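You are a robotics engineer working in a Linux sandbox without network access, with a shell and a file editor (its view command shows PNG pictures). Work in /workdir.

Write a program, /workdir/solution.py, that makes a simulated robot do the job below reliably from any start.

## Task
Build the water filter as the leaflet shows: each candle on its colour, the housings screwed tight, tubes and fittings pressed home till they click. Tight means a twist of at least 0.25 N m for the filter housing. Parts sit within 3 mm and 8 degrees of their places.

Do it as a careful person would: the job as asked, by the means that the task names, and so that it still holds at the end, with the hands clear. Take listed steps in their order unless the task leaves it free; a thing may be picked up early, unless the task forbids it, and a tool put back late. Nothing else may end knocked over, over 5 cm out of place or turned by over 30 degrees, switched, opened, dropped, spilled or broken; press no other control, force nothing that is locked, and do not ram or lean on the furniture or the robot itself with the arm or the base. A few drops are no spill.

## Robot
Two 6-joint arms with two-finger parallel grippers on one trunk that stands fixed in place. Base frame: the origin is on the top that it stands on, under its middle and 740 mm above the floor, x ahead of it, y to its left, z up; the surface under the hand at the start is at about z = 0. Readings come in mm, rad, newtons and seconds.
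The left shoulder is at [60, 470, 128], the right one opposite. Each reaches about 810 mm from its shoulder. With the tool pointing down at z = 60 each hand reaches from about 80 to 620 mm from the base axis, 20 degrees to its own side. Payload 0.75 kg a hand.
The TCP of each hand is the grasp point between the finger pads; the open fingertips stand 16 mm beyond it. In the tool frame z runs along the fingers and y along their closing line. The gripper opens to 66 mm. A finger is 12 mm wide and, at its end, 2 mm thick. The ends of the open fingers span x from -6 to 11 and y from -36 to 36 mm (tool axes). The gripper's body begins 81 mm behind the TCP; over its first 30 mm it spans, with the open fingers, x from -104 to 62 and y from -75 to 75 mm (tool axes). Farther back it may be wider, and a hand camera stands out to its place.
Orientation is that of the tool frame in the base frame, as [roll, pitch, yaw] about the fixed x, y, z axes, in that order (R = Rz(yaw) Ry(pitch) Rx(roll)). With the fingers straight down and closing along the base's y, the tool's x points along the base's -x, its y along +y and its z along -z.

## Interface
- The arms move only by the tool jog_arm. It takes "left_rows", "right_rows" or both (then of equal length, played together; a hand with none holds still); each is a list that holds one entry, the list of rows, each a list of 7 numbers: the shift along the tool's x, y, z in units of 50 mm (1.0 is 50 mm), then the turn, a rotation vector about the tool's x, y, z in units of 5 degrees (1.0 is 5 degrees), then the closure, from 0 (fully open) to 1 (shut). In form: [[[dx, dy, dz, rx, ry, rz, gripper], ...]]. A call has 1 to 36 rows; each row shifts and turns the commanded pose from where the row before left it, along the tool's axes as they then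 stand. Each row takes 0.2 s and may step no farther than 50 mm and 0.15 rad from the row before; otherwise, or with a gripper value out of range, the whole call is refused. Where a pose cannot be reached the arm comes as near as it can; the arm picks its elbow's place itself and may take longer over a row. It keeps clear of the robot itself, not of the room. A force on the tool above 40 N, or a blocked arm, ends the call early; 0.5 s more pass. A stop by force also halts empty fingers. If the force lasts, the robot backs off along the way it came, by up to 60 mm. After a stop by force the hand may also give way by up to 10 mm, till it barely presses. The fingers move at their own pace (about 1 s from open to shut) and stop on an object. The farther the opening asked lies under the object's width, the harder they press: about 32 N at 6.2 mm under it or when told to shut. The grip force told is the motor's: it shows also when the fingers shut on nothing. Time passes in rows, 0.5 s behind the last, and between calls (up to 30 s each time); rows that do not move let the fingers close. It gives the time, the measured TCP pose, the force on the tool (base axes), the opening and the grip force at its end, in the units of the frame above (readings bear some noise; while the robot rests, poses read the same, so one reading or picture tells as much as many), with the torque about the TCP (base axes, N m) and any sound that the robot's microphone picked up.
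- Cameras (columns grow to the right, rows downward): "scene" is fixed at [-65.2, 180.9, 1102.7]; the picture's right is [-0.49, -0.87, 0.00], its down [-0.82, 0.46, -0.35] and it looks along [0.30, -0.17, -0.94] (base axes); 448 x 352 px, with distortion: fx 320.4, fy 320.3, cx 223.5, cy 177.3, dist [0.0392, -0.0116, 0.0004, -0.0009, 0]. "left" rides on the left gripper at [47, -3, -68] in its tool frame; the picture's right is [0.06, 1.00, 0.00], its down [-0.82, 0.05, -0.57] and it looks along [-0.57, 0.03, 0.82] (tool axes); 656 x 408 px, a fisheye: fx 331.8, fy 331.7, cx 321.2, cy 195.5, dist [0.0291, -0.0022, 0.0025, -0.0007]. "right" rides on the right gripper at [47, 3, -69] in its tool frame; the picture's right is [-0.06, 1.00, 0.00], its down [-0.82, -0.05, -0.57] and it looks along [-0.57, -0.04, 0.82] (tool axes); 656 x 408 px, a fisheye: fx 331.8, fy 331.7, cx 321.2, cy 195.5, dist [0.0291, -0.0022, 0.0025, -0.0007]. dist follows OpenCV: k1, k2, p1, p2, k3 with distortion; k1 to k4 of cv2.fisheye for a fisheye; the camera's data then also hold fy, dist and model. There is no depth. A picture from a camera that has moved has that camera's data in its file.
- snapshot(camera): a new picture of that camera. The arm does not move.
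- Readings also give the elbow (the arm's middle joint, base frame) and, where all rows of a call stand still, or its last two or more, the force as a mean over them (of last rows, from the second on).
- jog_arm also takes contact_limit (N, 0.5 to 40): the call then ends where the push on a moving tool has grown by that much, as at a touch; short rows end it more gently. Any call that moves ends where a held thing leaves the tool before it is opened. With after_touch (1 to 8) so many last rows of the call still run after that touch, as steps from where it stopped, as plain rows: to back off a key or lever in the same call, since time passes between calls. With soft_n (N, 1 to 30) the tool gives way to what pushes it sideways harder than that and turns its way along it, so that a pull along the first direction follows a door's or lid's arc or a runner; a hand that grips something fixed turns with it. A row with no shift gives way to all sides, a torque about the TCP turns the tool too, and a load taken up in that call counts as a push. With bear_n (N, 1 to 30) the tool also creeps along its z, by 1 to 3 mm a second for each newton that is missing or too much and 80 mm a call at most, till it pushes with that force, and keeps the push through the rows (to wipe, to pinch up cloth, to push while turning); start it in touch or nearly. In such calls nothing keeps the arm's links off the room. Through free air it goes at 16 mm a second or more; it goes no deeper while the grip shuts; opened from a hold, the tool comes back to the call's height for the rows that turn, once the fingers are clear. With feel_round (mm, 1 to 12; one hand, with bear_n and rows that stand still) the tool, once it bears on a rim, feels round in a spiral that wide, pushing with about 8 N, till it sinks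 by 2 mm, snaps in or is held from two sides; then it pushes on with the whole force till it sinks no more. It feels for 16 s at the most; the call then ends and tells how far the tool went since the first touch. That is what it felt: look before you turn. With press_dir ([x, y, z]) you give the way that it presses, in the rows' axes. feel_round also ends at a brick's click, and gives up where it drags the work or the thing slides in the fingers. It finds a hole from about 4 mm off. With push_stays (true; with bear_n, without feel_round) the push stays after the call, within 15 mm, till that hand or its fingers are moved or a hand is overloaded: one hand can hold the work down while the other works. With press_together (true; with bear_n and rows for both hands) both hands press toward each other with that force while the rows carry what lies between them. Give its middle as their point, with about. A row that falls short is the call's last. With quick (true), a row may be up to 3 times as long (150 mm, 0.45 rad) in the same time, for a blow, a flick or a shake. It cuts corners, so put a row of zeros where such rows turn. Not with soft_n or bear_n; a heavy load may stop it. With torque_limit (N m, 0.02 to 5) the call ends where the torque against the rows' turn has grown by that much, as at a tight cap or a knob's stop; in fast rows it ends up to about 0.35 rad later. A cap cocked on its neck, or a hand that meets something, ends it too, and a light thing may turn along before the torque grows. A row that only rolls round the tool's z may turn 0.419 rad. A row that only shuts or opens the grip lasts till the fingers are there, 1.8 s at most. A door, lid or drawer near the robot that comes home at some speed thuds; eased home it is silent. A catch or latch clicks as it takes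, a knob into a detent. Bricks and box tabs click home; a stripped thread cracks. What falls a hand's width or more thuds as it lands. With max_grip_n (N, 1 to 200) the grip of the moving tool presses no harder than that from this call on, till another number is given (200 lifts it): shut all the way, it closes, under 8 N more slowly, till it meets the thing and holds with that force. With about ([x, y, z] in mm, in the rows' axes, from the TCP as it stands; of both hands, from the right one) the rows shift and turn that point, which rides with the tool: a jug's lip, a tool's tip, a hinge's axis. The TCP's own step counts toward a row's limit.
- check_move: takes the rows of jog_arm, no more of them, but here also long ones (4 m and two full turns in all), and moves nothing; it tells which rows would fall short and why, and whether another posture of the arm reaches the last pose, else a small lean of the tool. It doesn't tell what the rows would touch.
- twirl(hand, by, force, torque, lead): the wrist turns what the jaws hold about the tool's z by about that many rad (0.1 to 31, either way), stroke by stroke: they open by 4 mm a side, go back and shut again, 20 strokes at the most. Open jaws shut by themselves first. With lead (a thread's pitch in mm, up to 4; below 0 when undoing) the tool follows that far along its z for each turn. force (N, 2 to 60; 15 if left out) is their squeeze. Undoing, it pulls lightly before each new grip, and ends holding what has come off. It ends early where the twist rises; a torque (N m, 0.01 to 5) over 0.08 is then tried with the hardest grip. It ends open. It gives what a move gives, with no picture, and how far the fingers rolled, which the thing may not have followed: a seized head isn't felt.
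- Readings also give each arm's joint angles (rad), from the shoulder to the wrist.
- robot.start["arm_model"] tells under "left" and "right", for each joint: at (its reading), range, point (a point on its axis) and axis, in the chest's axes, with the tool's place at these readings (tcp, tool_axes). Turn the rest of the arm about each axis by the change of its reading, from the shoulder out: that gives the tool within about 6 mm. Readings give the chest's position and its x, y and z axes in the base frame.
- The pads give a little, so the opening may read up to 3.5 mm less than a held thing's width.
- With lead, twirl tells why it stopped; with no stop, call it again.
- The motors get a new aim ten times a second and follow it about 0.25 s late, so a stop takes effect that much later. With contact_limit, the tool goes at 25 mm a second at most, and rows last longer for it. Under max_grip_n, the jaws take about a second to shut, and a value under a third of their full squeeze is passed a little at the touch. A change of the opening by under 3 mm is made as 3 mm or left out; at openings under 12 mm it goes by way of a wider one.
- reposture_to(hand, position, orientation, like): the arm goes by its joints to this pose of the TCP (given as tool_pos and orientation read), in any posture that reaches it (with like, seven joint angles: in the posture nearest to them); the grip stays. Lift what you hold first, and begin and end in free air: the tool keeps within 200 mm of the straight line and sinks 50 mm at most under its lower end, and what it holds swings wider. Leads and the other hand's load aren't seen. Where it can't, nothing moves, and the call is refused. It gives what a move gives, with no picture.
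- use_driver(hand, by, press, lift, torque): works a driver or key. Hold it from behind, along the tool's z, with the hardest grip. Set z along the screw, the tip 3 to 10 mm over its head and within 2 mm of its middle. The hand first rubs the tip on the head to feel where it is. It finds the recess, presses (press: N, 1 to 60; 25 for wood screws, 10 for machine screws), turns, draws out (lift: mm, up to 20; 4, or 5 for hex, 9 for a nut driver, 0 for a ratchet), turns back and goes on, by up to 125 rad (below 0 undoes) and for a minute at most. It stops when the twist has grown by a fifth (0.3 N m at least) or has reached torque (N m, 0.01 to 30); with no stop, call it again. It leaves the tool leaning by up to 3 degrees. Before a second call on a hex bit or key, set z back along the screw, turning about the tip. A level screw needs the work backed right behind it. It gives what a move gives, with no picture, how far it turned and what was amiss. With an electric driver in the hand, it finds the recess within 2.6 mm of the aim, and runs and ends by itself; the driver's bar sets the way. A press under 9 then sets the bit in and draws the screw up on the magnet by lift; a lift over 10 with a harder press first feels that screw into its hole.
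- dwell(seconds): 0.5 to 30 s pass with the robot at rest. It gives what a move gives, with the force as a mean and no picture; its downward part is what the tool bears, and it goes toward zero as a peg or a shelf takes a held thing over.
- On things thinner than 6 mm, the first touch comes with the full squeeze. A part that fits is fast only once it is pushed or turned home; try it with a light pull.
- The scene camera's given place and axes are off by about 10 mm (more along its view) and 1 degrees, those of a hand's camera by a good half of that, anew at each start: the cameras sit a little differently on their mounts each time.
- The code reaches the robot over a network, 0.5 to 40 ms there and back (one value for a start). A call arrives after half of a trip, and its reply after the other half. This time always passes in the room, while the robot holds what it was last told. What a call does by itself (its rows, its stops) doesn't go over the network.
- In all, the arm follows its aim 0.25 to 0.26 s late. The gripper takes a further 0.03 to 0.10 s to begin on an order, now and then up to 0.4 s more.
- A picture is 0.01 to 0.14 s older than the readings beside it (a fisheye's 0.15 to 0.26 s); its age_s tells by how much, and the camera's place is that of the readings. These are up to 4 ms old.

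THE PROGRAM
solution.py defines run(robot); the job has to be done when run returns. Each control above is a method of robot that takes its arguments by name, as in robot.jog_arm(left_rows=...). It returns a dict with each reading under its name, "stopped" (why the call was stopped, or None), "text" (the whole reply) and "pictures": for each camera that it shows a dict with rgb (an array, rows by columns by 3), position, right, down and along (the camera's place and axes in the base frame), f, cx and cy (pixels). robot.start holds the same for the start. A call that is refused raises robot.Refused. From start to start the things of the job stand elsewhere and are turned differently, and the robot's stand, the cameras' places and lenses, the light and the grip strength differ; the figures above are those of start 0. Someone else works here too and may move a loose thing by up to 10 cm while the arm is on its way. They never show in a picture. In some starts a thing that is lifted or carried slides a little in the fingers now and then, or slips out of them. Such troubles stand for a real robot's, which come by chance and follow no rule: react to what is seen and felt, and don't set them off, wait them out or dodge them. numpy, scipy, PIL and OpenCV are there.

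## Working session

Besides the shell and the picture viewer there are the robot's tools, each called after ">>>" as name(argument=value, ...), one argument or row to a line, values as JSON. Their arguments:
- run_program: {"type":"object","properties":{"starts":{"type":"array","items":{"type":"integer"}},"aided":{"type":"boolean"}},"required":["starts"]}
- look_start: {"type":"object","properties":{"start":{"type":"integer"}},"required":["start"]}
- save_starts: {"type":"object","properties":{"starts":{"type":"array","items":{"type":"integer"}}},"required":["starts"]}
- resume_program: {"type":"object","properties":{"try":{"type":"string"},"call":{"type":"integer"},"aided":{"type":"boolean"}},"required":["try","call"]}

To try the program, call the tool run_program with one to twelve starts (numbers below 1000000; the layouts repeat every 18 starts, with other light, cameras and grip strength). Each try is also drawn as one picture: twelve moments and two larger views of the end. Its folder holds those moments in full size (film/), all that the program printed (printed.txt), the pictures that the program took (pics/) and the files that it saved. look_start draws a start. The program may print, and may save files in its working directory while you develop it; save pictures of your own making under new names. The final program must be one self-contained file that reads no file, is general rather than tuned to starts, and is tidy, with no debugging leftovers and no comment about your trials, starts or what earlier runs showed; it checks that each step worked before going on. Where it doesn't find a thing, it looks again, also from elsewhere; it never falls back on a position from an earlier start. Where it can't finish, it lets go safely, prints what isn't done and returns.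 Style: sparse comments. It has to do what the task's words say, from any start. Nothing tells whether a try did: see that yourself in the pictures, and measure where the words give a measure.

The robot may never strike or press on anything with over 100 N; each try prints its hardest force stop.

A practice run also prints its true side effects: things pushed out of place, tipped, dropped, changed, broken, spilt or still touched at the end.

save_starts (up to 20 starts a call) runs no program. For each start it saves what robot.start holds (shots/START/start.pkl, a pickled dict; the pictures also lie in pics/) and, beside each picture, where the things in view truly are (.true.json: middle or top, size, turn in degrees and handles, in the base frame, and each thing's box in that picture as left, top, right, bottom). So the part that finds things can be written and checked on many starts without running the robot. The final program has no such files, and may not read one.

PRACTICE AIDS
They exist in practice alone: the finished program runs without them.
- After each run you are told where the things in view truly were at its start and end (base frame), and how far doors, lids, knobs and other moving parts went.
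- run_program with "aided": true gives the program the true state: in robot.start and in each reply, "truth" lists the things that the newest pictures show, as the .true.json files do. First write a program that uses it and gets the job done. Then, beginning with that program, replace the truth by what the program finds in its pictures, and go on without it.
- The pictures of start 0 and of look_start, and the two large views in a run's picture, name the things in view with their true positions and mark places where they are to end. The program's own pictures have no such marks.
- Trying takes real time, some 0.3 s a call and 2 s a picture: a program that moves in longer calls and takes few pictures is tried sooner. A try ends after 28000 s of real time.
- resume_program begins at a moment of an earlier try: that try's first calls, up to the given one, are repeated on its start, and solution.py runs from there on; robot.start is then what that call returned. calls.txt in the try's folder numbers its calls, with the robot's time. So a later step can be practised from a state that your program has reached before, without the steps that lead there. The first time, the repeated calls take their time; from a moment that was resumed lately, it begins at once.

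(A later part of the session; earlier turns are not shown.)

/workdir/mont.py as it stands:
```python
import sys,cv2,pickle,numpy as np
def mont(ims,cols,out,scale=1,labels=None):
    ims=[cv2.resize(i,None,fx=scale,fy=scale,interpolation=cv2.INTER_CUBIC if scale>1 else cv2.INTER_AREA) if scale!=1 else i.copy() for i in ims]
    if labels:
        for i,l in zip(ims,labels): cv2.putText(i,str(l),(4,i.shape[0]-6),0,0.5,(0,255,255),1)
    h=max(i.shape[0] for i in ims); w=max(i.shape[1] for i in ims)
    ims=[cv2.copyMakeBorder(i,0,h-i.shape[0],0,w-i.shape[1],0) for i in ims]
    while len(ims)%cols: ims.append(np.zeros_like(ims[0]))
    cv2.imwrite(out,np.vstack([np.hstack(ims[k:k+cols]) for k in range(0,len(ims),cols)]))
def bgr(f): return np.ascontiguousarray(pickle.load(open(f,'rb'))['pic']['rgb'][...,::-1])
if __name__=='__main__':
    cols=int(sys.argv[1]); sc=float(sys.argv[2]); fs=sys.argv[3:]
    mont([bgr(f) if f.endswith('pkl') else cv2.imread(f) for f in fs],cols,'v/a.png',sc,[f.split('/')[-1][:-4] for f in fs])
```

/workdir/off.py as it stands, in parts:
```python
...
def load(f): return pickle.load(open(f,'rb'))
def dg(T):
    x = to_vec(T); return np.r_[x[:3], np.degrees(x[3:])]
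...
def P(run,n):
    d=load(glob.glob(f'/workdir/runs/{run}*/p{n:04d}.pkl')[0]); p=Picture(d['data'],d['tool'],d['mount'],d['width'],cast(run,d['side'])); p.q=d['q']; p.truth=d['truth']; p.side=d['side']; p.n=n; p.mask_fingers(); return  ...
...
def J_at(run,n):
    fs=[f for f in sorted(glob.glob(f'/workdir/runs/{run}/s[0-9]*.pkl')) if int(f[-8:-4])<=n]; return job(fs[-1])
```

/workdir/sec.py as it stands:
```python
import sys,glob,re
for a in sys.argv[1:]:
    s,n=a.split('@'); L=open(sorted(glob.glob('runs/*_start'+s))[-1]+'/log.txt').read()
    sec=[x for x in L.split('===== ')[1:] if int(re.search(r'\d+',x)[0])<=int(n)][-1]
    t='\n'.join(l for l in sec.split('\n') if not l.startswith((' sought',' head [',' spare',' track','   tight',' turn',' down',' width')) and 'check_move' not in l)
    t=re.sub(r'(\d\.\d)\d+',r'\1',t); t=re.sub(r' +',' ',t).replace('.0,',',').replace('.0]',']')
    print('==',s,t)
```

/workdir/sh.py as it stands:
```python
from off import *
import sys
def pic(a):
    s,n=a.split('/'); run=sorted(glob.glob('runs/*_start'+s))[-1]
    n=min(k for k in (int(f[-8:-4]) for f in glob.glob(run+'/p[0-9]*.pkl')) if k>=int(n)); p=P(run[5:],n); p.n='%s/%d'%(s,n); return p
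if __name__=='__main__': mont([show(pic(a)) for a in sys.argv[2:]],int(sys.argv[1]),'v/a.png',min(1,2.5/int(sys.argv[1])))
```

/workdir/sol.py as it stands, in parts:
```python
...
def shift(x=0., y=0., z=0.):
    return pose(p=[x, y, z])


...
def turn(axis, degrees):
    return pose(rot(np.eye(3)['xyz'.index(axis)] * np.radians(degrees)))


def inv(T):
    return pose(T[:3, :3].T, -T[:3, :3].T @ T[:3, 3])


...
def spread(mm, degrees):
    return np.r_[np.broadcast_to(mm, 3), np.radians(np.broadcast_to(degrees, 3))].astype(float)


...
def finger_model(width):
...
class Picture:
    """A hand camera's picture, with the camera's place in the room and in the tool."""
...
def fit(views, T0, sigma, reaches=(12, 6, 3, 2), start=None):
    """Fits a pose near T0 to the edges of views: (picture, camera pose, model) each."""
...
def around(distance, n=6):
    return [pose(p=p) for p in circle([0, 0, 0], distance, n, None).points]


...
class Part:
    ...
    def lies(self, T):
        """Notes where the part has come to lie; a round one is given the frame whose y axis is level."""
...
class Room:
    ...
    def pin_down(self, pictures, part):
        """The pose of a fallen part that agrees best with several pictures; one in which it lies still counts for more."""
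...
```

View /workdir/v/a.png

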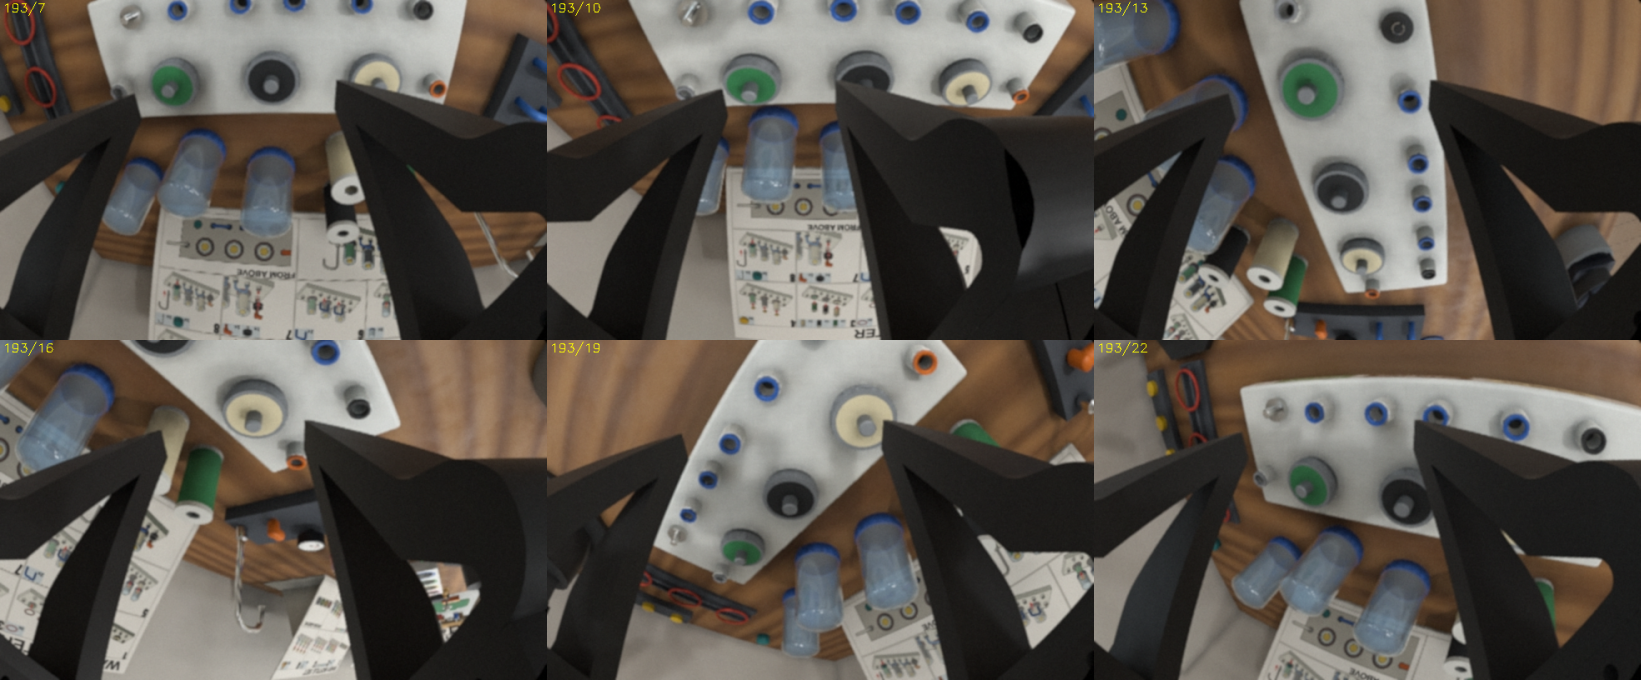

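```bash
cd /workdir && sed -n 95,402p src/a_vision.py
```

```text
    hue, sat, val = TINTS[name]
    fit = 1. if hue is None else ramp(np.abs((h - hue[0] + 180) % 360 - 180), hue[1] + hue[2], hue[1])
    for x, edges in ((s, sat), (v, val)):
        for none, full in edges:
            fit = fit * ramp(x, none, full)
    return fit


TINTS = {
    'blue': ((218, 18, 8), [(.25, .5)], [(.12, .2)]),
    'green': ((135, 25, 8), [(.2, .4)], [(.08, .15)]),
    'teal': ((180, 16, 8), [(.25, .45)], [(.08, .15)]),
    'petrol': ((180, 22, 10), [(.15, .3)], [(.04, .08)]),
    'cream': ((42, 10, 8), [(.08, .17), (.48, .38)], [(.35, .5)]),
    'yellow': ((45, 8, 5), [(.55, .7)], [(.25, .4)]),
    'ochre': ((45, 9, 5), [(.3, .45)], [(.05, .1)]),
    'orange': ((20, 7, 4), [(.62, .74)], [(.15, .28)]),
    'amber': ((20, 11, 5), [(.4, .6)], [(.12, .22)]),
    'glass': ((215, 25, 15), [(.02, .1), (.55, .45)], [(.3, .42)]),
    'red': ((2, 10, 8), [(.35, .55)], [(.2, .32)]),
    'wood': ((27, 8, 8), [(.25, .4)], [(.12, .2)]),
    'black': (None, [(.4, .25)], [(.42, .3)]),
    'dark': (None, [], [(.4, .28)]),
    'pale': (None, [(.35, .22)], [(.24, .34)]),
    'grey': (None, [(.25, .14)], [(.3, .42)]),
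    'white': (None, [(.2, .1)], [(.45, .65)]),
}

Edge = namedtuple('Edge', 'points tangents outward inner outer')
Fit = namedtuple('Fit', 'T hits tried')


def line(a, b, outward, n, inner, outer=None):
    a, b = np.array(a, float), np.array(b, float)
    points = a + np.linspace(0, 1, n)[:, None] * (b - a)
    return Edge(points, np.tile(unit(b - a), (n, 1)), np.tile(np.array(outward, float), (n, 1)), inner, outer)


def circle(centre, radius, n, inner, outer=None, hole=False):
    a = np.arange(n) * 2 * np.pi / n
    out = np.c_[np.cos(a), np.sin(a), 0 * a]
    return Edge(centre + radius * out, np.cross(UP, out), -out if hole else out, inner, outer)


def keep(edge, chosen):
    return Edge(*(field[chosen] for field in edge[:3]), *edge[3:])


def facing(edge, eye):
    return (edge.outward * unit(eye - edge.points)).sum(1)


def far(edge, eye, limit=.05):
    return keep(edge, facing(edge, eye) < limit)


def near(edge, eye, limit=.05):
    return keep(edge, facing(edge, eye) > limit)


def seam(radius, z, way, eye, inner):
    """The near half of a line round a cylinder, at which its colour ends on the way up or down."""
    edge = near(circle([0, 0, z], radius, 48, inner), eye, .2)
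    return edge._replace(outward=0 * edge.outward + way * UP)


def flanks(path, radius, eye, inner, outer=None):
    """The two outlines of a round bar that runs along path."""
    path = np.asarray(path, float)
    along = unit(np.gradient(path, axis=0))
    sight = eye - path
    across = sight - (sight * along).sum(1)[:, None] * along
    k = np.minimum(radius / np.linalg.norm(across, axis=1), 1)[:, None]
    clear = (np.linalg.norm(across, axis=1) > .25 * np.linalg.norm(sight, axis=1)) & (k[:, 0] < .95)
    edges = []
    for side in (-1, 1):
        out = k * unit(across) + side * np.sqrt(1 - k * k) * unit(np.cross(along, across))
        edges.append(keep(Edge(path + radius * out, along, out, inner, outer), clear))
    return edges


def post(z0, z1, n, x=0., y=0.):
    return np.c_[np.full(n, x), np.full(n, y), np.linspace(z0, z1, n)]


def bend(y, z, radius, first, last, n=8):
    a = np.radians(np.linspace(first, last, n))
    return np.c_[0 * a, y + radius * np.cos(a), z + radius * np.sin(a)]


def lathe(*profile, n=60):
    """Points on a round solid, from (radius, height) pairs."""
    return np.concatenate([circle([0, 0, z], radius, n, None).points for radius, z in profile])


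def pipe(path, radius):
    """The convex pieces of a round bar that runs along a path in the y-z plane."""
    legs = unit(np.diff(path, axis=0))
    cuts = [apply(pose(np.c_[[1, 0, 0], np.cross(along, [1, 0, 0]), along], p), lathe((radius, 0), n=36))
            for p, along in zip(path, unit(np.r_[legs[:1], legs] + np.r_[legs, legs[-1:]]))]
    return [np.r_[a, b] for a, b in zip(cuts, cuts[1:])]


def outline(solids, eye, step, inner, outer=None):
    """The outline of a body made of convex solids, with a point every so many mm."""
    sight = np.concatenate(solids).mean(0) - eye
    right = unit(np.cross(sight, np.eye(3)[np.abs(sight).argmin()]))
    frame = np.c_[right, np.cross(unit(sight), right)] * (sight @ sight)
    hulls, pieces = [], []

    def flatten(points):
        return (points - eye) @ frame / ((points - eye) @ sight)[:, None]

    for points in solids:
        flat = flatten(points)
        hull = cv2.convexHull(flat.astype(np.float32), returnPoints=False)[:, 0]
        hull = np.r_[hull, hull[0]]
        sides = np.diff(flat[hull], axis=0)
        run = np.r_[0, np.linalg.norm(sides, axis=1).cumsum()]
        share, k = np.modf(np.interp(np.arange(step / 2, run[-1], step), run, np.arange(len(run))))
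        a, b = points[hull[k.astype(int)]], points[hull[k.astype(int) + 1]]
        spots = a + share[:, None] * (b - a)
        out = unit(np.cross(b - a, spots - eye))
        pieces.append((spots, unit(b - a), out * np.sign((out * (spots - points.mean(0))).sum(1))[:, None]))
        hulls.append((flat[hull[:-1]], unit(sides[:, ::-1] * [-1, 1])))
    edge = Edge(*map(np.concatenate, zip(*pieces)), inner, outer)
    flat = flatten(edge.points + .1 * edge.outward)
    depth = np.max([(flat @ inward.T - (corners * inward).sum(1)).min(1) for corners, inward in hulls], 0)
    return keep(edge, depth < .03)


def body(colour, step, *solids):
    return lambda eye: [outline(solids, eye, step, colour)]


def placed(model, T):
    back, R = inv(T), T[:3, :3].T
    return lambda eye: [Edge(apply(T, e.points), e.tangents @ R, e.outward @ R, *e[3:]) for e in model(apply(back, eye))]


def finger_model(width):
    def model(eye):
        edges = []
        for s in (-1, 1):
            y = width / 2
            front, back = np.array([8.66, s * (y - .24), 14.76]), np.array([-1.18, s * (y - .24), 14.76])
            root, rim, ridge = np.array([-21.17, s * (y + 5.36), -40]), front + [0, s * 1.97, 0], [15.54, s * (y + 17), -20]
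            edges += [line(.85 * front + .15 * back, .15 * front + .85 * back, [0, -s, 1], 12, 'dark'),
                      line(.95 * back + .05 * root, root, [-1, -s, 0], 30, 'dark'),
                      line(.95 * rim + .05 * np.array(ridge), ridge, [1, s, 1], 30, 'dark')]
        return edges
    return model


def in_sight(eye, points, posts):
    x, y, radius, z0, z1 = (np.array(posts) - [*eye[:2], 0, eye[2], eye[2]]).T
    dx, dy, dz = (points - eye + 1e-9).T[..., None]
    t0, t1 = np.sort([z0 / dz, z1 / dz], 0).clip(0, 1)
    t = np.clip((dx * x + dy * y) / (dx * dx + dy * dy), t0, t1)
    return ((t1 <= t0) | (np.hypot(t * dx - x, t * dy - y) > radius)).all(1)


class Picture:
    """A hand camera's picture, with the camera's place in the room and in the tool."""

    def __init__(self, data, tool, mount, width, cast=None):
        self.data, self.tool, self.mount, self.width = data, tool, mount, width
        rgb = data['rgb'].astype(np.float32)
        smooth = cv2.GaussianBlur(rgb, (0, 0), 1.5)
        low = smooth.min(2)
        white = np.median(smooth[low >= np.percentile(low, 96)], 0)
        self.cast = np.clip(white / white[1], [.86, 1, .84], [1.16, 1, 1.1]) if cast is None else cast
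        self.img = cv2.GaussianBlur(rgb / np.float32(self.cast * np.clip(white[1], 165, 240)), (0, 0), .7)
        self.free = np.ones(low.shape, np.uint8)
        self.free[:4], self.free[-4:], self.free[:, :4], self.free[:, -4:] = 0, 0, 0, 0
        self.screens = []

    @property
    def camera(self):
        return self.tool @ self.mount

    def behind(self, posts):
        """The same picture, without what these posts hide."""
        picture = copy(self)
        picture.screens = posts
        return picture

    def mask_fingers(self):
        for s in (-1, 1):
            y = self.width / 2
            corners = np.array([(9.5, y - 1, 15.3), (-1.8, y - 1, 15.3), (-34, y + 8, -75), (-34, y + 90, -75), (30, y + 60, -68),
                                (24, y + 45, -38), (19, y + 21, -24), (9.5, y + 2.3, 15.3)]) * [1, s, 1]
            outline = np.concatenate([np.linspace(a, b, 12) for a, b in zip(corners, np.roll(corners, -1, 0))])
            cv2.fillPoly(self.free, [self.project(apply(inv(self.mount), outline)).round().astype(np.int32)], 0)

    def project(self, P):
        d = self.data
        r = np.hypot(P[..., 0], P[..., 1]) + 1e-9
        angle = np.arctan2(r, P[..., 2])
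        k = angle * np.polyval([*d['dist'][::-1], 1], np.minimum(angle, 1.6) ** 2) / r
        return np.stack([d['f'] * P[..., 0] * k + d['cx'], d['fy'] * P[..., 1] * k + d['cy']], -1)

    def on_level(self, uv, z):
        """Where the sight lines through these pixels meet the level z."""
        d = self.data
        xy = (np.asarray(uv, float) - [d['cx'], d['cy']]) / [d['f'], d['fy']]
        angle = bent = np.linalg.norm(xy, axis=-1, keepdims=True) + 1e-9
        for _ in range(6):
            angle = bent / np.polyval([*d['dist'][::-1], 1], angle ** 2)
        C = self.camera
        ray = np.concatenate([np.sin(angle) * xy / bent, np.cos(angle)], -1) @ C[:3, :3].T
        return C[:3, 3] + ray * (z - C[2, 3]) / np.minimum(ray[..., 2:], -1e-3)

    def sample(self, uv):
        grid = uv.reshape(len(uv), -1, 2).astype(np.float32)
        return cv2.remap(self.img, grid, None, cv2.INTER_CUBIC, borderMode=cv2.BORDER_REPLICATE).reshape(*uv.shape[:-1], 3)

    def shows(self, Pc):
        """Which points, given in the camera's frame, are neither masked nor behind a known post."""
        uv = self.project(Pc)
        h, w = self.free.shape
        ok = (self.free[np.clip(uv[:, 1], 0, h - 1).astype(int), np.clip(uv[:, 0], 0, w - 1).astype(int)] > 0) & (Pc[:, 2] > 15)
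        return ok & in_sight(self.camera[:3, 3], apply(self.camera, Pc), self.screens) if len(self.screens) else ok

    def blobs(self, name, least=25, level=0.):
        """The pixels of each patch of a material that could lie at a level."""
        mask = ((tint(self.img, name) > .5) & (self.free > 0)).astype(np.uint8)
        if len(self.screens):
            mask[mask > 0] = self.shows(apply(inv(self.camera), self.on_level(np.argwhere(mask)[:, ::-1], level)))
        count, labels, stats, _ = cv2.connectedComponentsWithStats(mask)
        return [np.argwhere(labels == i)[:, ::-1] for i in range(1, count) if stats[i, 4] >= least]

    def plan_view(self, z, reach=np.inf):
        """The picture as seen from above on the level z, 2 mm a pixel: colours, validity and each pixel's place."""
        C = self.camera
        half = int(min(1.5 * (C[2, 3] - z) + 40, reach) / 2)
        span = 2 * np.arange(-half, half + 1)
        spots = np.stack([*np.meshgrid(C[0, 3] + span, C[1, 3] + span), np.full((len(span),) * 2, z)], -1)
        local = apply(inv(C), spots)
        return self.sample(self.project(local)), self.shows(local.reshape(-1, 3)).reshape(len(span), -1), spots

    def trace(self, T, edge, reach):
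        """Looks across an edge, placed by T in the camera's frame, for where it really is."""
        edge = keep(edge, self.shows(apply(T, edge.points)))
        if not len(edge.points):
            return np.zeros((0, 3)), np.zeros((0, 2)), np.zeros((0, 2)), 0
        uv = self.project(apply(T, edge.points))
        along = unit(self.project(apply(T, edge.points + .3 * edge.tangents)) - uv)
        normal = along[:, ::-1] * [-1, 1]
        outward = self.project(apply(T, edge.points + .3 * edge.outward)) - uv
        normal *= np.where((normal * outward).sum(1) < 0, -1, 1)[:, None]
        gap = 4
        steps = np.arange(-int(2 * reach) - gap - 1, int(2 * reach) + gap + 2) * .5
        grid = uv[:, None] + steps[None, :, None] * normal[:, None]
        colours = sum(self.sample(grid + k * along[:, None]) for k in (-1, 0, 1)) / 3
        slope = np.linalg.norm(colours[:, 2:] - colours[:, :-2], axis=2)[:, gap - 1:1 - gap]
        inside = tint(colours, edge.inner)
        match = inside[:, :-2 * gap] * tint(colours, edge.outer)[:, 2 * gap:]
        if edge.inner:
            match = match * (1 - .7 * inside[:, 2 * gap:])
        steps = steps[gap:-gap]
        peak = (slope[:, 1:-1] >= slope[:, 2:]) & (slope[:, 1:-1] > slope[:, :-2])
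        score = peak * match[:, 1:-1] * np.sqrt(slope[:, 1:-1]) * (1 - .4 * (steps[1:-1] / reach) ** 2)
        i, j = np.arange(len(uv)), score.argmax(1) + 1
        before, top, after = slope[i, j - 1], slope[i, j], slope[i, j + 1]
        offset = steps[j] + .25 * (before - after) / np.minimum(before - 2 * top + after, -1e-6)
        ok = (score[i, j - 1] > 0) & (match[i, j] > .2) & (top * np.minimum(1.5 * match[i, j], 1) ** 2 > .025)
        return edge.points[ok], (uv + offset[:, None] * normal)[ok], normal[ok], len(uv)


def fit(views, T0, sigma, reaches=(12, 6, 3, 2), start=None):
    """Fits a pose near T0 to the edges of views: (picture, camera pose, model) each."""
    x = np.zeros(6) if start is None else to_vec(inv(T0) @ start)
    for reach in reaches:
        found, tried = [], 0
        for picture, camera, model in views:
            T = inv(camera) @ T0 @ from_vec(x)
            traces = [picture.trace(T, edge, reach) for edge in model(inv(T)[:3, 3])]
            found.append((picture, inv(camera) @ T0, *(np.concatenate([t[k] for t in traces]) for k in range(3))))
            tried += sum(t[3] for t in traces)

        def misses(x):
            D = from_vec(x)
            return np.concatenate([((p.project(apply(T @ D, P)) - uv) * n).sum(1) for p, T, P, uv, n in found])

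        for scale in (reach / 2, reach / 3, reach / 4, reach / 4):
            r = misses(x)
            J = np.array([(misses(x + 1e-5 * e) - r) * 1e5 for e in np.eye(6)]).T
            w = 1 / (1 + (r / scale) ** 2) / max(1., reach / 4) ** 2
            x = x - np.linalg.solve(J.T @ (J * w[:, None]) + np.diag(sigma ** -2.), J.T @ (w * r) + x / sigma ** 2)
    depths = np.concatenate([apply(T @ from_vec(x), P)[:, 2] for _, T, P, _, _ in found])
    return Fit(T0 @ from_vec(x), int((np.abs(misses(x)) < np.clip(140 / depths, 1, 1.6)).sum()), tried)


def best_fit(views, T0, sigma, reaches, nudges, enough=.7):
    """The same, begun again from nudged poses for as long as too few of the edges are found."""
    best = fit(views, T0, sigma, reaches)
    for nudge in nudges:
        if best.hits > enough * best.tried:
            break
        found = fit(views, T0 @ nudge, sigma, reaches)
        if found.hits > 1.1 * best.hits + 2:
            best = found
    return best


def around(distance, n=6):
    return [pose(p=p) for p in circle([0, 0, 0], distance, n, None).points]
```

```bash
cd /workdir && cat > fm.py <<'EOF'
from off import *
import sys,time
for run in sorted(glob.glob('runs/04[34]*')):
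    ds=[load(f) for f in sorted(glob.glob(run+'/p00[0-6]*.pkl'))]
    for side,n in (('right',6),('left',5)):
        dd=[d for d in ds if d['side']==side]
        if not dd: continue
        dd=[d for d in dd if np.allclose(d['mount'],dd[0]['mount'])][-n:]
        ps=[Picture(d['data'],d['tool'],d['mount'],d['width']) for d in dd]
        views=[(p,np.eye(4),finger_model(p.width)) for p in ps]; given=inv(dd[0]['mount'])
        t=time.time(); fs=[fit(views,given,spread(8,.5),(24,12,6,3,2),start=nd@given) for nd in [np.eye(4),*around(6,4),*around(12,8)]]
        b=max(fs,key=lambda f:f.hits)
        print(run[-3:],side,dg(given@inv(b.T)),b.tried,[round(f.hits/f.tried,2) for f in fs],round(time.time()-t,1))
EOF
python3 fm.py
```

```text
180 right [-2.78 -3.16 -1.1  -0.46 -0.12 -0.09] 864 [0.88, 0.88, 0.88, 0.88, 0.36, 0.88, 0.88, 0.88, 0.18, 0.07, 0.1, 0.17, 0.19] 1.5
180 left [-1.27  5.06  0.35  0.16  0.01 -0.43] 720 [0.93, 0.93, 0.92, 0.93, 0.93, 0.18, 0.13, 0.22, 0.11, 0.17, 0.93, 0.93, 0.93] 1.2
190 right [ 0.27 -3.45  1.82 -0.01 -0.37 -0.07] 864 [0.89, 0.89, 0.89, 0.89, 0.36, 0.22, 0.89, 0.89, 0.43, 0.11, 0.11, 0.18, 0.13] 1.6
190 left [ 4.87 -4.81 -7.03 -0.07  0.8   0.  ] 720 [0.9, 0.18, 0.9, 0.9, 0.19, 0.07, 0.18, 0.9, 0.9, 0.9, 0.27, 0.1, 0.12] 1.3
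191 right [ -1.02   1.26 -14.15  -0.74  -0.2   -0.39] 864 [0.9, 0.9, 0.9, 0.9, 0.9, 0.9, 0.9, 0.51, 0.14, 0.13, 0.16, 0.4, 0.31] 1.4
191 left [ -1.36   2.17 -11.94  -0.37   0.6    0.02] 720 [0.96, 0.96, 0.96, 0.96, 0.96, 0.96, 0.31, 0.61, 0.09, 0.96, 0.96, 0.35, 0.16] 1.2
192 right [-2.3  -1.24 -3.77 -0.46 -0.35  0.28] 864 [0.9, 0.9, 0.9, 0.9, 0.9, 0.9, 0.9, 0.9, 0.19, 0.1, 0.11, 0.16, 0.24] 1.5
192 left [ 0.77 -2.12  1.75 -0.04  0.46  0.07] 720 [0.9, 0.9, 0.9, 0.9, 0.37, 0.24, 0.9, 0.9, 0.9, 0.9, 0.26, 0.25, 0.1] 1.3
193 right [11.82  7.39  8.17 -0.37  0.07 -0.69] 864 [0.13, 0.17, 0.11, 0.11, 0.18, 0.15, 0.01, 0.1, 0.19, 0.45, 0.87, 0.31, 0.16] 1.5
194 right [ 3.95 -0.5  -7.59 -0.39 -0.42  0.82] 864 [0.86, 0.86, 0.86, 0.86, 0.53, 0.75, 0.15, 0.86, 0.86, 0.86, 0.18, 0.22, 0.13] 1.6
194 left [ 4.07 -0.56  7.27  0.46  0.67  0.38] 720 [0.87, 0.87, 0.87, 0.87, 0.87, 0.08, 0.21, 0.19, 0.87, 0.87, 0.87, 0.3, 0.07] 1.3
195 right [ 1.38  2.66  0.45  0.11 -0.2   0.2 ] 864 [0.91, 0.91, 0.91, 0.91, 0.91, 0.2, 0.18, 0.4, 0.14, 0.91, 0.91, 0.19, 0.19] 1.5
195 left [ 0.51 -3.13  1.92  0.45  0.52  0.4 ] 720 [0.96, 0.96, 0.96, 0.96, 0.36, 0.08, 0.96, 0.96, 0.96, 0.96, 0.2, 0.2, 0.12] 1.2
196 right [-2.32 -2.86  8.91 -0.51 -0.2  -0.18] 862 [0.87, 0.87, 0.87, 0.87, 0.87, 0.83, 0.38, 0.26, 0.22, 0.61, 0.13, 0.23, 0.87] 1.6
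196 left [-3.1  -1.33 -3.4  -0.22  0.28 -0.09] 720 [0.92, 0.92, 0.92, 0.92, 0.92, 0.92, 0.92, 0.92, 0.17, 0.83, 0.08, 0.3, 0.33] 1.3
197 right [ 2.07 -1.35  6.37 -0.1  -0.4  -0.28] 864 [0.88, 0.88, 0.88, 0.88, 0.88, 0.26, 0.3, 0.38, 0.34, 0.88, 0.88, 0.31, 0.14] 1.5
197 left [-1.03 -0.82 -0.06  0.1  -0.04 -0.25] 720 [0.94, 0.94, 0.94, 0.94, 0.94, 0.94, 0.94, 0.94, 0.34, 0.94, 0.21, 0.28, 0.18] 1.2
198 right [  3.11 -10.85   4.83   0.73  -0.67  -0.29] 829 [0.31, 0.16, 0.89, 0.31, 0.21, 0.08, 0.89, 0.89, 0.89, 0.03, 0.11, 0.1, 0.11] 1.4
198 left [-1.75 -1.93  7.39  0.19  0.73 -0.42] 720 [0.93, 0.92, 0.92, 0.92, 0.92, 0.93, 0.92, 0.92, 0.33, 0.31, 0.17, 0.22, 0.22] 1.2
199 right [  3.77  -2.95 -10.42  -0.67  -0.18   0.16] 864 [0.89, 0.9, 0.9, 0.9, 0.16, 0.09, 0.16, 0.9, 0.9, 0.29, 0.11, 0.09, 0.1] 1.4
199 left [ 2.63  1.62 -8.1  -0.55 -0.3  -0.03] 720 [0.93, 0.93, 0.93, 0.93, 0.93, 0.53, 0.13, 0.45, 0.93, 0.93, 0.93, 0.16, 0.3] 1.2
200 right [ 5.16  2.22 -2.41  0.22  0.22  0.32] 864 [0.88, 0.88, 0.88, 0.88, 0.88, 0.17, 0.15, 0.21, 0.88, 0.88, 0.88, 0.1, 0.14] 1.5
200 left [ 0.5  -2.57 -0.64  0.34  0.19 -0.1 ] 720 [0.95, 0.95, 0.95, 0.95, 0.34, 0.11, 0.95, 0.95, 0.95, 0.95, 0.14, 0.2, 0.1] 1.2
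201 right [ -2.22  -2.52 -11.56  -0.64  -0.24   0.49] 864 [0.94, 0.94, 0.94, 0.94, 0.33, 0.94, 0.94, 0.94, 0.14, 0.14, 0.1, 0.14, 0.17] 1.4
201 left [-1.9  -1.   -0.14 -0.27  0.92  0.71] 720 [0.92, 0.92, 0.92, 0.92, 0.92, 0.92, 0.92, 0.92, 0.76, 0.86, 0.35, 0.3, 0.16] 1.1
```

```bash
cd /workdir && python3 sec.py 190@703 | cut -c1-220 | tail -40; grep -n "def sight_fallen" -A95 src/e_room.py
```

```text
 self.persist(lambda: self.attempt(self.choose_arm(part, place), part, place), 'the %s could not be fitted' % name, 32)
 ~~~~~~~~~~~~^^^^^^^^^^^^^^^^^^^^^^^^^^^^^^^^^^^^^^^^^^^
 File "solution.py", line 2160, in attempt
 if (part.lost or part.hold is None and not part.fitted) and not self.fetch(arm, part, place):
 ~~~~~~~~~~^^^^^^^^^^^^^^^^^^
 File "solution.py", line 2134, in fetch
 self.find_fallen(arm, part, place)
 ~~~~~~~~~~~~~~~~^^^^^^^^^^^^^^^^^^
 File "solution.py", line 1686, in find_fallen
 best = room.pin_down([picture] + pictures, part)
 File "solution.py", line 1239, in pin_down
 for found in sorted((found for picture in pictures for found in self.sight_fallen(picture, part)), key=merit, reverse=True):
 ~~~~~~^^^^^^^^^^^^^^^^^^^^^^^^^^^^^^^^^^^^^^^^^^^^^^^^^^^^^^^^^^^^^^^^^^^^^^^^^^^^^^^^^^^^^^^^^^^^^^^^^^^^^^^^
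 File "solution.py", line 1239, in <genexpr>
 for found in sorted((found for picture in pictures for found in self.sight_fallen(picture, part)), key=merit, reverse=True):
 ~~~~~~~~~~~~~~~~~^^^^^^^^^^^^^^^
 File "solution.py", line 1224, in sight_fallen
 fits = [refine(picture, fallen.model, T, spread(10, 12), (8, 5, 3, 2)) for T in guesses]
 ~~~~~~^^^^^^^^^^^^^^^^^^^^^^^^^^^^^^^^^^^^^^^^^^^^^^^^^^^^^^^^
 File "solution.py", line 627, in refine
 return best_fit([(picture, picture.camera, model)], T, sigma, reaches, nudges, enough)
 File "solution.py", line 391, in best_fit
 best = fit(views, T0, sigma, reaches)
 File "solution.py", line 372, in fit
 traces = [picture.trace(T, edge, reach) for edge in model(inv(T)[:3, 3])]
 ~~~~~~~~~~~~~^^^^^^^^^^^^^^^^
 File "solution.py", line 349, in trace
 colours = sum(self.sample(grid + k * along[:, None]) for k in (-1, 0, 1)) / 3
 ~~~^^^^^^^^^^^^^^^^^^^^^^^^^^^^^^^^^^^^^^^^^^^^^^^^^^^^^^^^^^^^
 File "solution.py", line 349, in <genexpr>
 colours = sum(self.sample(grid + k * along[:, None]) for k in (-1, 0, 1)) / 3
 ~~~~~~~~~~~^^^^^^^^^^^^^^^^^^^^^^^^^^^
 File "solution.py", line 310, in sample
 return cv2.remap(self.img, grid, None, cv2.INTER_CUBIC, borderMode=cv2.BORDER_REPLICATE).reshape(*uv.shape[:-1], 3)
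 ~~~~~~~~~^^^^^^^^^^^^^^^^^^^^^^^^^^^^^^^^^^^^^^^^^^^^^^^^^^^^^^^^^^^^^^^^^^^^^^^^
cv2.error: OpenCV(4.1.0) /io/opencv/modules/imgproc/src/imgwarp.cpp:1713: error: (-215:Assertion failed) dst.cols < SHRT_MAX && dst.rows < SHRT_MAX && src.cols < SHRT_MAX && src.rows < SHRT_MAX in function 'remap'


STATE 745

237:    def sight_fallen(self, picture, part):
238-        """The likely poses of a fallen part in a picture, the best one first."""
239-        fallen, picture = FALLEN[part.name], picture.behind(self.blinds(part))
240-        guesses = self.spout_candidates(picture) if part.sort == 'spout' else candidates(picture, part.kind)[:2]
241-        backs = [T for kind in fallen.backs for T in candidates(picture, kind)[:2]]
242-        guesses = [T for T in [part.T, *guesses, *backs] if T is not None and self.may_lie(part, T[:3, 3])]
243-        blobs = sorted((blob for blob in picture.blobs(fallen.colour, 60, PLATE) if len(blob) < 15000), key=len, reverse=True)
244-        pixels = [picture.project(apply(inv(picture.camera), part.middle(T)[:3, 3])) for T in backs]
245-        pixels += [blob.mean(0) for blob in blobs]
246-        for tilt in fallen.tilts:
247-            height = -part.lowest(turn('y', tilt) @ shift(z=-fallen.middle))
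248-            spots = [(picture.on_level(pixel, ground + height), ground) for pixel in pixels for ground in (0, PLATE)]
249-            spots = [spot for spot, ground in spots if self.on_plate(spot, ground - 10) == (ground > 0) and self.may_lie(part, spot)]
250-            spots = [spot for spot in spots if apart(pose(p=spot), picture.camera) < 300]
251-            guesses += fallen_candidates(picture, fallen, tilt, spots[:6 + len(backs)])
252-        fits = [refine(picture, fallen.model, T, spread(10, 12), (8, 5, 3, 2)) for T in guesses]
253-        others = [other.middle(other.T) for other in self.standing(part) if other.name == part.name]
254-        fits = [found for found in fits if merit(found) > 12 and all(apart(part.middle(found.T), other) > 16 for other in others)]
255-        return sorted(fits, key=merit, reverse=True)
256-
257-    def at_rest(self, part, T):
258-        """The pose nearest to T in which a part lies still on the table or on the head."""
259-        axis, rests = (T[:3, 0], (0, 180)) if part.sort in FLAT else (T[:3, 2], FALLEN[part.name].rests)
260-        middle, change = part.middle(T), min(np.radians(rests) - np.arccos(axis[2].clip(-1, 1)), key=abs)
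261-        T = middle @ pose(rot(change * unit(np.cross(UP, axis)))) @ inv(middle) @ T
262-        return shift(z=PLATE * self.on_plate(middle[:3, 3]) - part.lowest(T)) @ T
263-
264-    def pin_down(self, pictures, part):
265-        """The pose of a fallen part that agrees best with several pictures; one in which it lies still counts for more."""
266-        model, guesses, probes, fits = FALLEN[part.name].model, [], [(0, 0, 0), (0, 0, 25), (0, 25 * (part.sort in FLAT), 0)], []
267-        for found in sorted((found for picture in pictures for found in self.sight_fallen(picture, part)), key=merit, reverse=True):
268-            if all(np.abs(apply(found.T, probes) - apply(T, probes)).max() > 6 for T in guesses):
269-                guesses.append(found.T)
270-        pictures = [picture.behind(self.blinds(part)) for picture in pictures]
271-
272-        def fitted(T, sigma):
273-            local = inv(part.middle(T)) @ T
274-            views = [(picture, picture.camera, placed(model, local)) for picture in pictures]
275-            T = fit(views, part.middle(T), sigma, (14, 8, 5, 4)).T
276-            return Fit(T @ local, *np.sum([fit([view], T, spread(1, .01), (5, 3, 2))[1:] for view in views], 0))
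277-
278-        for T in guesses[:20]:
279-            free = fitted(T, spread(10, 15))
280-            still = fitted(self.at_rest(part, free.T), spread((8, 8, .3), (.05, .05, 15)))
281-            fits += [(merit(free) + 6 * min(part.lowest(free.T) + 2, 0), free), (merit(still) + .2 * still.hits, still)]
282-        return max(fits, key=lambda scored: scored[0])[1]
283-
284-    def read_tray(self, picture, seen):
285-        """The gauge and the elbow tell how their tray is turned, and where in it the spout stands."""
286-        gauge, elbow, spout = (next(part for part in self.parts if part.name == name) for name in ('gauge', 'elbow', 'spout'))
287-        if gauge in seen and elbow in seen and abs(apart(gauge.T, elbow.T) - 60.4) < 6:
288-            self.tray_yaw = np.degrees(np.arctan2(*(elbow.T - gauge.T)[1::-1, 3])) + 53.4
289-        elif elbow in seen and abs(yaw_of(turn('z', -self.tray_yaw) @ elbow.T)) > 7:
290-            self.tray_yaw = yaw_of(elbow.T)
291-        if gauge in seen:
292-            gauge.see_turn(picture)
293-        for part, offset in ((elbow, (51, -.8)), (gauge, (87, -49.3))):
294-            if part in seen and not spout.moved:
295-                spout.T = upright(part.T[:3, 3] * [1, 1, 0], self.tray_yaw) @ shift(*offset) @ spout.kind.rest
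296-
297-
298-def apart(A, B):
299-    return np.linalg.norm(A[:2, 3] - B[:2, 3])
300-
301-
302-def strain(arm, T):
303-    """How awkward a pose is for an arm."""
304-    stretch = np.linalg.norm(T[:3, 3] - 200 * T[:3, 2] - arm.points[1])
305-    q = arm.joints_for(T) if stretch < 600 else None
306-    if q is None or arm.elbow_room(q) < 0 or q[4] < .4:
307-        return np.inf
308-    wrist, *sides = np.linalg.norm((apply(T, [(0, 0, -200), (0, 57, -49), (0, 0, -49), (0, -57, -49)]) - arm.points[1])[:, :2], axis=1)
309-    excess = np.maximum([(stretch - 500) / 30, (170 - wrist) / 30, (150 - min(sides)) / 7, (.7 - abs(q[4])) / .1], 0)
310-    return np.sum(excess ** 2) + (q[5] / 1.2) ** 2 + q[3] ** 2
311-
312-
313-def cost(room, arm, poses, hand, posts, bound=np.inf, low=False):
314-    total = 0.
315-    for T in poses:
316-        spare = room.spare(T, hand, posts, low)
317-        total += ((max(14 - spare, 0) / 6) ** 2 + 30 * max(-spare, 0)) / len(poses)
318-    for T in poses:
319-        total += strain(arm, T) / len(poses) if total < bound else 0
320-    if total < bound and T[2, 3] < 160 and strain(arm, raised(arm, T, 160)) == np.inf:
321-        total += 50
322-    return total
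323-
324-
325-def raised(arm, T, level):
326-    """T brought up to a level, and toward the shoulder or nearer to upright if it has to be."""
327-    T = shift(z=max(level - T[2, 3], 0)) @ T
328-    inward = unit((arm.points[1] - T[:3, 3] + 200 * T[:3, 2]) * [1, 1, 0])
329-    for _ in range(20):
330-        if np.linalg.norm(T[:3, 3] - 200 * T[:3, 2] - arm.points[1]) > 599.9:
331-            T = pose(p=5 * inward) @ T
332-    leaning = (pose(rot(share * np.cross(T[:3, 2], -UP)) @ T[:3, :3], T[:3, 3]) for share in (0, .2, .4, .7, 1))
```

```bash
cd /workdir && cat > t14.py <<'EOF'
from off import *
import sol, resource, traceback
resource.setrlimit(resource.RLIMIT_AS,(2500*2**20,)*2)
run='044_start195'; J=J_at(run,845); part=next(p for p in J.room.parts if p.name=='gauge')
part.lies(shift(109,-172,20)@turn('y',90)); part.lost=True
ps=[P(run,n) for n in (836,839,842,845)]
o=sol.outline
def spy(solids,eye,*a,**k):
    pts=np.concatenate(solids); sight=pts.mean(0)-eye
    r=((pts-eye)@sight).min()/(sight@sight)
    if r<.3: print('close',np.linalg.norm(sight),r,flush=True)
    return o(solids,eye,*a,**k)
sol.outline=spy
try:
    b=J.room.pin_down(ps,part); print(b.T[:3,3],b.hits,b.tried)
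except BaseException: traceback.print_exc(limit=-3)
print(resource.getrusage(0).ru_maxrss/1024)
EOF
python3 t14.py 2>&1 | tail -20; grep -n "def fallen_candidates" -B3 -A28 src/*.py | cut -d- -f3-; grep -n "def lying_gauge_model" -A14 src/b_kit.py; grep -n "^FALLEN" -B3 -A16 src/b_kit.py
```

```text
[ 124.49 -158.99   19.85] 357 558
911.4453125
    return found.hits - .7 * (found.tried - found.hits)


src/b_kit.py:187:def fallen_candidates(picture, fallen, tilt, spots):
    """Poses about these spots in which the outline of a fallen part best encloses its colours."""
    steps, matches, guesses = np.array(list(product(range(-24, 25, 3), repeat=2))), {}, []
    for spot, yaw in product(spots, range(0, 360, 15)):
        T, score = upright(spot, yaw) @ turn('y', tilt) @ shift(z=-fallen.middle), np.zeros(len(steps))
        seen = inv(picture.camera) @ T
        for edge, side in product(fallen.model(inv(seen)[:3, 3]), (1, -1)):
            if edge.inner not in matches:
                matches[edge.inner] = cv2.GaussianBlur(np.float32(tint(picture.img, edge.inner)), (0, 0), 1.5)
            edge = keep(edge, picture.shows(apply(seen, edge.points)))
            u, v = (picture.project(apply(seen, edge.points - 2 * side * edge.outward)).round().astype(int)[:, None] + steps).T
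            score += side * matches[edge.inner].take(v * picture.free.shape[1] + u, mode='clip').sum(1)
        pixel = picture.project(apply(inv(picture.camera), spot)) + steps[score.argmax()]
        guesses.append((score.max(), pose(p=picture.on_level(pixel, spot[2]) - spot) @ T))
    return [T for _, T in sorted(guesses, key=lambda guess: -guess[0])[:6]]


def candidates(picture, kind):
    """Poses at which the picture shows the top of such a part."""
    colour, height, shape = kind.mark
    colours, seen, spots = picture.plan_view(apply(kind.rest, height * UP)[2])
    match = (tint(colours, colour) * seen).astype(np.float32)
    x, y = np.meshgrid(*[np.arange(-34., 35, 2)] * 2)
    scores = []
    for yaw in np.radians(kind.yaws):
        gap = shape(x * np.cos(yaw) + y * np.sin(yaw), y * np.cos(yaw) - x * np.sin(yaw))
        inside, beside = gap < 0, (gap > 1) & (gap < 6)
        beside = beside / np.maximum(np.hypot(x, y), 3) ** 2
        scores.append(cv2.filter2D(match, -1, inside / inside.sum() - beside / beside.sum()))
154:def lying_gauge_model(eye):
155-    """The glossy case may mirror the wood, so its outline counts once as any edge and once more where it is black."""
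156-    edge = outline([lathe((20, 26.7), (20, 42)), lathe((4.4, 0), (4.4, 26.7))], eye, 2.5, None)
157-    edges = [keep(edge, np.abs(edge.points[:, 2] - 23) > 3.5), keep(edge._replace(inner='black'), edge.points[:, 2] > 26.5)]
158-    return edges + [circle([0, 0, 42], 18.3, 70, 'pale', 'dark')] * bool(unit(eye - 42 * UP)[2] > .15)
159-
160-
161-def lying_spout_model(eye):
162-    return [outline([COLLAR, STEM], eye, 2.5, 'grey'), *flanks(SPOUT[8:], 3.5, eye, 'grey')]
163-
164-
165-# How a part looks after a fall. colour, middle: its most telling patch and how far up it that lies; tilts: those to look for;
166-# rests: those at which it lies still on level ground; backs: how it looks from above when that patch is turned away.
167-Fallen = namedtuple('Fallen', 'model colour middle tilts rests backs', defaults=[()])
168-FALLEN = {
165-# How a part looks after a fall. colour, middle: its most telling patch and how far up it that lies; tilts: those to look for;
166-# rests: those at which it lies still on level ground; backs: how it looks from above when that patch is turned away.
167-Fallen = namedtuple('Fallen', 'model colour middle tilts rests backs', defaults=[()])
168:FALLEN = {
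169-    'ring': Fallen(ring_model, 'red', 2, (0, 22, 42), (0,)),
170-    **{colour + ' candle': Fallen(lying_candle_model(colour), colour, 37.5, (0, 65, 90), (0, 180, 90)) for colour in BOSSES},
171-    'bung': Fallen(with_underside(body('ochre', 1.1, BUNG_CAP, lathe((5.8, 0), (5.8, 9))), 5.8), 'yellow', 11,
172-                   (0, 49, 90, 180), (0, 49, 90, 180)),
173-    'housing': Fallen(lying_housing_model, 'blue', 7, (0, 70, 90, 110), (0, 90)),
174-    'tube': Fallen(body('blue', 2., *pipe(tube_path(0), 4.75)), 'blue', 33, (0, 60, 90, 120), (90,)),
175-    'gauge': Fallen(with_underside(lying_gauge_model, 4.2), 'white', 42, (0, 58, 90), (58, 90, 180),
176-                    [KINDS['gauge']._replace(rest=shift(z=42 + ground) @ DOWN, mark=('black', 29, disc(20))) for ground in (0, PLATE)]),
177-    'elbow': Fallen(body('orange', 1.3, *ELBOW, STEM), 'orange', 27, (0, 90, -90), (90,)),
178-    'knob': Fallen(with_underside(body('petrol', 1., KNOB), 3), 'teal', 9.5, (0, 90, 180), (0, 90, 180)),
179-    'spout': Fallen(lying_spout_model, 'wood', 90, (), (90,)),
180-}
181-
182-
183-def merit(found):
184-    return found.hits - .7 * (found.tried - found.hits)
```

```bash
cd /workdir && python3 sec.py 191@683 | cut -c1-200 | head -30;  python3 sec.py 200@697 | cut -c1-200 | head -70
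```

```text
== 191 gauge 683 937.4
 plan left 4 lean 20 from [ 0.1 -0.2 -0.9] to [ 0.1 -0.3 -0.9] 39
 at [ 0.1 0.0 -0.4 0.3 0.4 0] [-3.8 4.8 1.2]
 FORCED DROP gauge 698 [332.7 147.7 121.2]
 TROUBLE 701 dropped
 lies 720 [391.0 111.2 63.1] 172.5 18.9 70 363 TRUE [358, 146] z[20, 63] tilt 90 yaw -88.0
 lies 756 [350.1 149.9 33] 100.3 5.7 156 469 TRUE [358, 146] z[20, 63] tilt 90 yaw -88.0
 lies 759 [ 42.0 -372.7 49.4] 157.8 3.0 33 50 TRUE [358, 146] z[20, 63] tilt 90 yaw -88.0
 TROUBLE 774 no gauge is found
 lies 816 [348.7 148.7 31.6 ] 96.8 6.7 170 465 TRUE [358, 146] z[20, 63] tilt 90 yaw -88.0
 TROUBLE 834 no gauge is found
 lies 876 [348.5 148.8 31.8 ] 96.1 7.4 190 477 TRUE [358, 146] z[20, 63] tilt 90 yaw -88.0
 TROUBLE 894 no gauge is found
 lies 936 [348.2 148.6 31.6] 96.1 7.2 167 473 TRUE [358, 146] z[20, 63] tilt 90 yaw -88.0
 TROUBLE 954 no gauge is found
 lies 987 [378.3 148.7 68.1] 173.3 24.1 149 482 TRUE [358, 146] z[20, 63] tilt 90 yaw -88.0
 lies 1005 [373.7 138.8 65.2] 160.4 19.0 152 466 TRUE [358, 146] z[20, 63] tilt 90 yaw -88.0
 TROUBLE 1023 no gauge is found
FAILED install ('gauge',) the gauge could not be fitted
STATE 1024

== 200 gauge 697 907.7
 plan left 3 lean 20 from [ 0.1 -0.3 -0.9] to [ 0.1 -0.3 -0.9] 39
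 at [ 0.7 -0.3 0.0 0.2 -0.2 -0.1] [-2.9 6.5 0.2]
 FORCED DROP gauge 712 [235.9 17.0 126.9]
 TROUBLE 715 dropped
 lies 731 [237.5 32.8 0.7] 35.1 -2.1 316 689 TRUE [217, 25] z[-13, 52] tilt 34 yaw -80.0
 plan right 26 lean 10 from [ 0.3 0.2 -0.9] to [ 0.1 -0. -0.9] 39
 at [ 5.1 -2.6 7.8 -0.2 1.0 -0] [ -8.3 -17. 24. ]
 TROUBLE 741 the hand does not get to the gauge
 lies 757 [237.6 32.7 0.5] 35.3 -2.3 324 682 TRUE [217, 25] z[-13, 52] tilt 34 yaw -80.0
 plan right 28 lean 10 from [ 0.3 0.2 -0.9 ] to [ 0.1 0.0 -0.9] 39
 at [ 3.8 -1.5 4.5 -0.2 0.8 0.2] [-3.8 -1.7 21.7]
 TROUBLE 770 the hand does not get to the gauge
 lies 786 [229.3 26.5 -0.4] 21.7 -2.3 309 716 TRUE [212, 22] z[-7, 49] tilt 22 yaw -76.0
 lies 798 [229.4 27. -0.1] 22.2 -2.0 306 718 TRUE [212, 22] z[-7, 49] tilt 22 yaw -76.0
 lies 843 [ 475.5 -422.9 41.9] 179.9 -0.0 47 128 TRUE [212, 22] z[-7, 49] tilt 22 yaw -76.0
 TROUBLE 843 no gauge is found
 lies 855 [230.1 27.0 -0.2] 23.3 -2.2 321 720 TRUE [212, 22] z[-7, 49] tilt 22 yaw -76.0
 lies 867 [230.2 26.8 -0.5 ] 23.1 -2.4 304 717 TRUE [212, 22] z[-7, 49] tilt 22 yaw -76.0
 lies 891 [ 426.7 -373.4 78.3] 164.8 32.6 40 70 TRUE [212, 22] z[-7, 49] tilt 22 yaw -76.0
 lies 912 [ 105.3 -391.2 41.9 ] 179.9 -0.0 66 306 TRUE [212, 22] z[-7, 49] tilt 22 yaw -76.0
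 lies 918 [ 439.2 -358.7 87.2] 166.4 41.6 53 104 TRUE [212, 22] z[-7, 49] tilt 22 yaw -76.0
 TROUBLE 918 no gauge is found
 lies 930 [229.6 26.3 -0.7] 22.2 -2.6 324 718 TRUE [212, 22] z[-7, 49] tilt 22 yaw -76.0
 plan right 25 lean 10 from [ 0.1 0.1 -0.9] to [ 0.1 -0.0 -0.9] 39
 at [ 2.8 -4.3 8.7 0.3 0.8 0.2] [ -7.9 -21.7 27.6]
 TROUBLE 940 the hand does not get to the gauge
 lies 956 [229.4 26.4 -0.5] 22.0 -2.4 336 718 TRUE [212, 22] z[-7, 49] tilt 22 yaw -76.0
 plan right 25 lean 10 from [ 0.1 0.1 -0.9] to [ 0.1 -0. -0.9] 39
 at [ 0.6 -0.7 5.5 -0.0 0.5 -0.1] [-4.3 -3.9 23.1]
 TROUBLE 966 the hand does not get to the gauge
 lies 982 [230.0 26.2 -0.4] 22.7 -2.4 312 716 TRUE [212, 22] z[-7, 49] tilt 22 yaw -76.0
 lies 994 [229.7 26.5 -0.4] 22.5 -2.3 317 718 TRUE [212, 22] z[-7, 49] tilt 22 yaw -76.0
 lies 1018 [ 474.1 -424.1 42. ] 179.9 -0.0 41 94 TRUE [212, 22] z[-7, 49] tilt 22 yaw -76.0
 lies 1039 [ 477.1 -422.6 41.9] 179.9 -0.0 51 128 TRUE [212, 22] z[-7, 49] tilt 22 yaw -76.0
 TROUBLE 1039 no gauge is found
FAILED install ('gauge',) the gauge could not be fitted
STATE 1040
```

```bash
cd /workdir && python3 sh.py 3 191/750 191/753 191/756 200/728 200/734 200/737
```

```text
(no output)
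```

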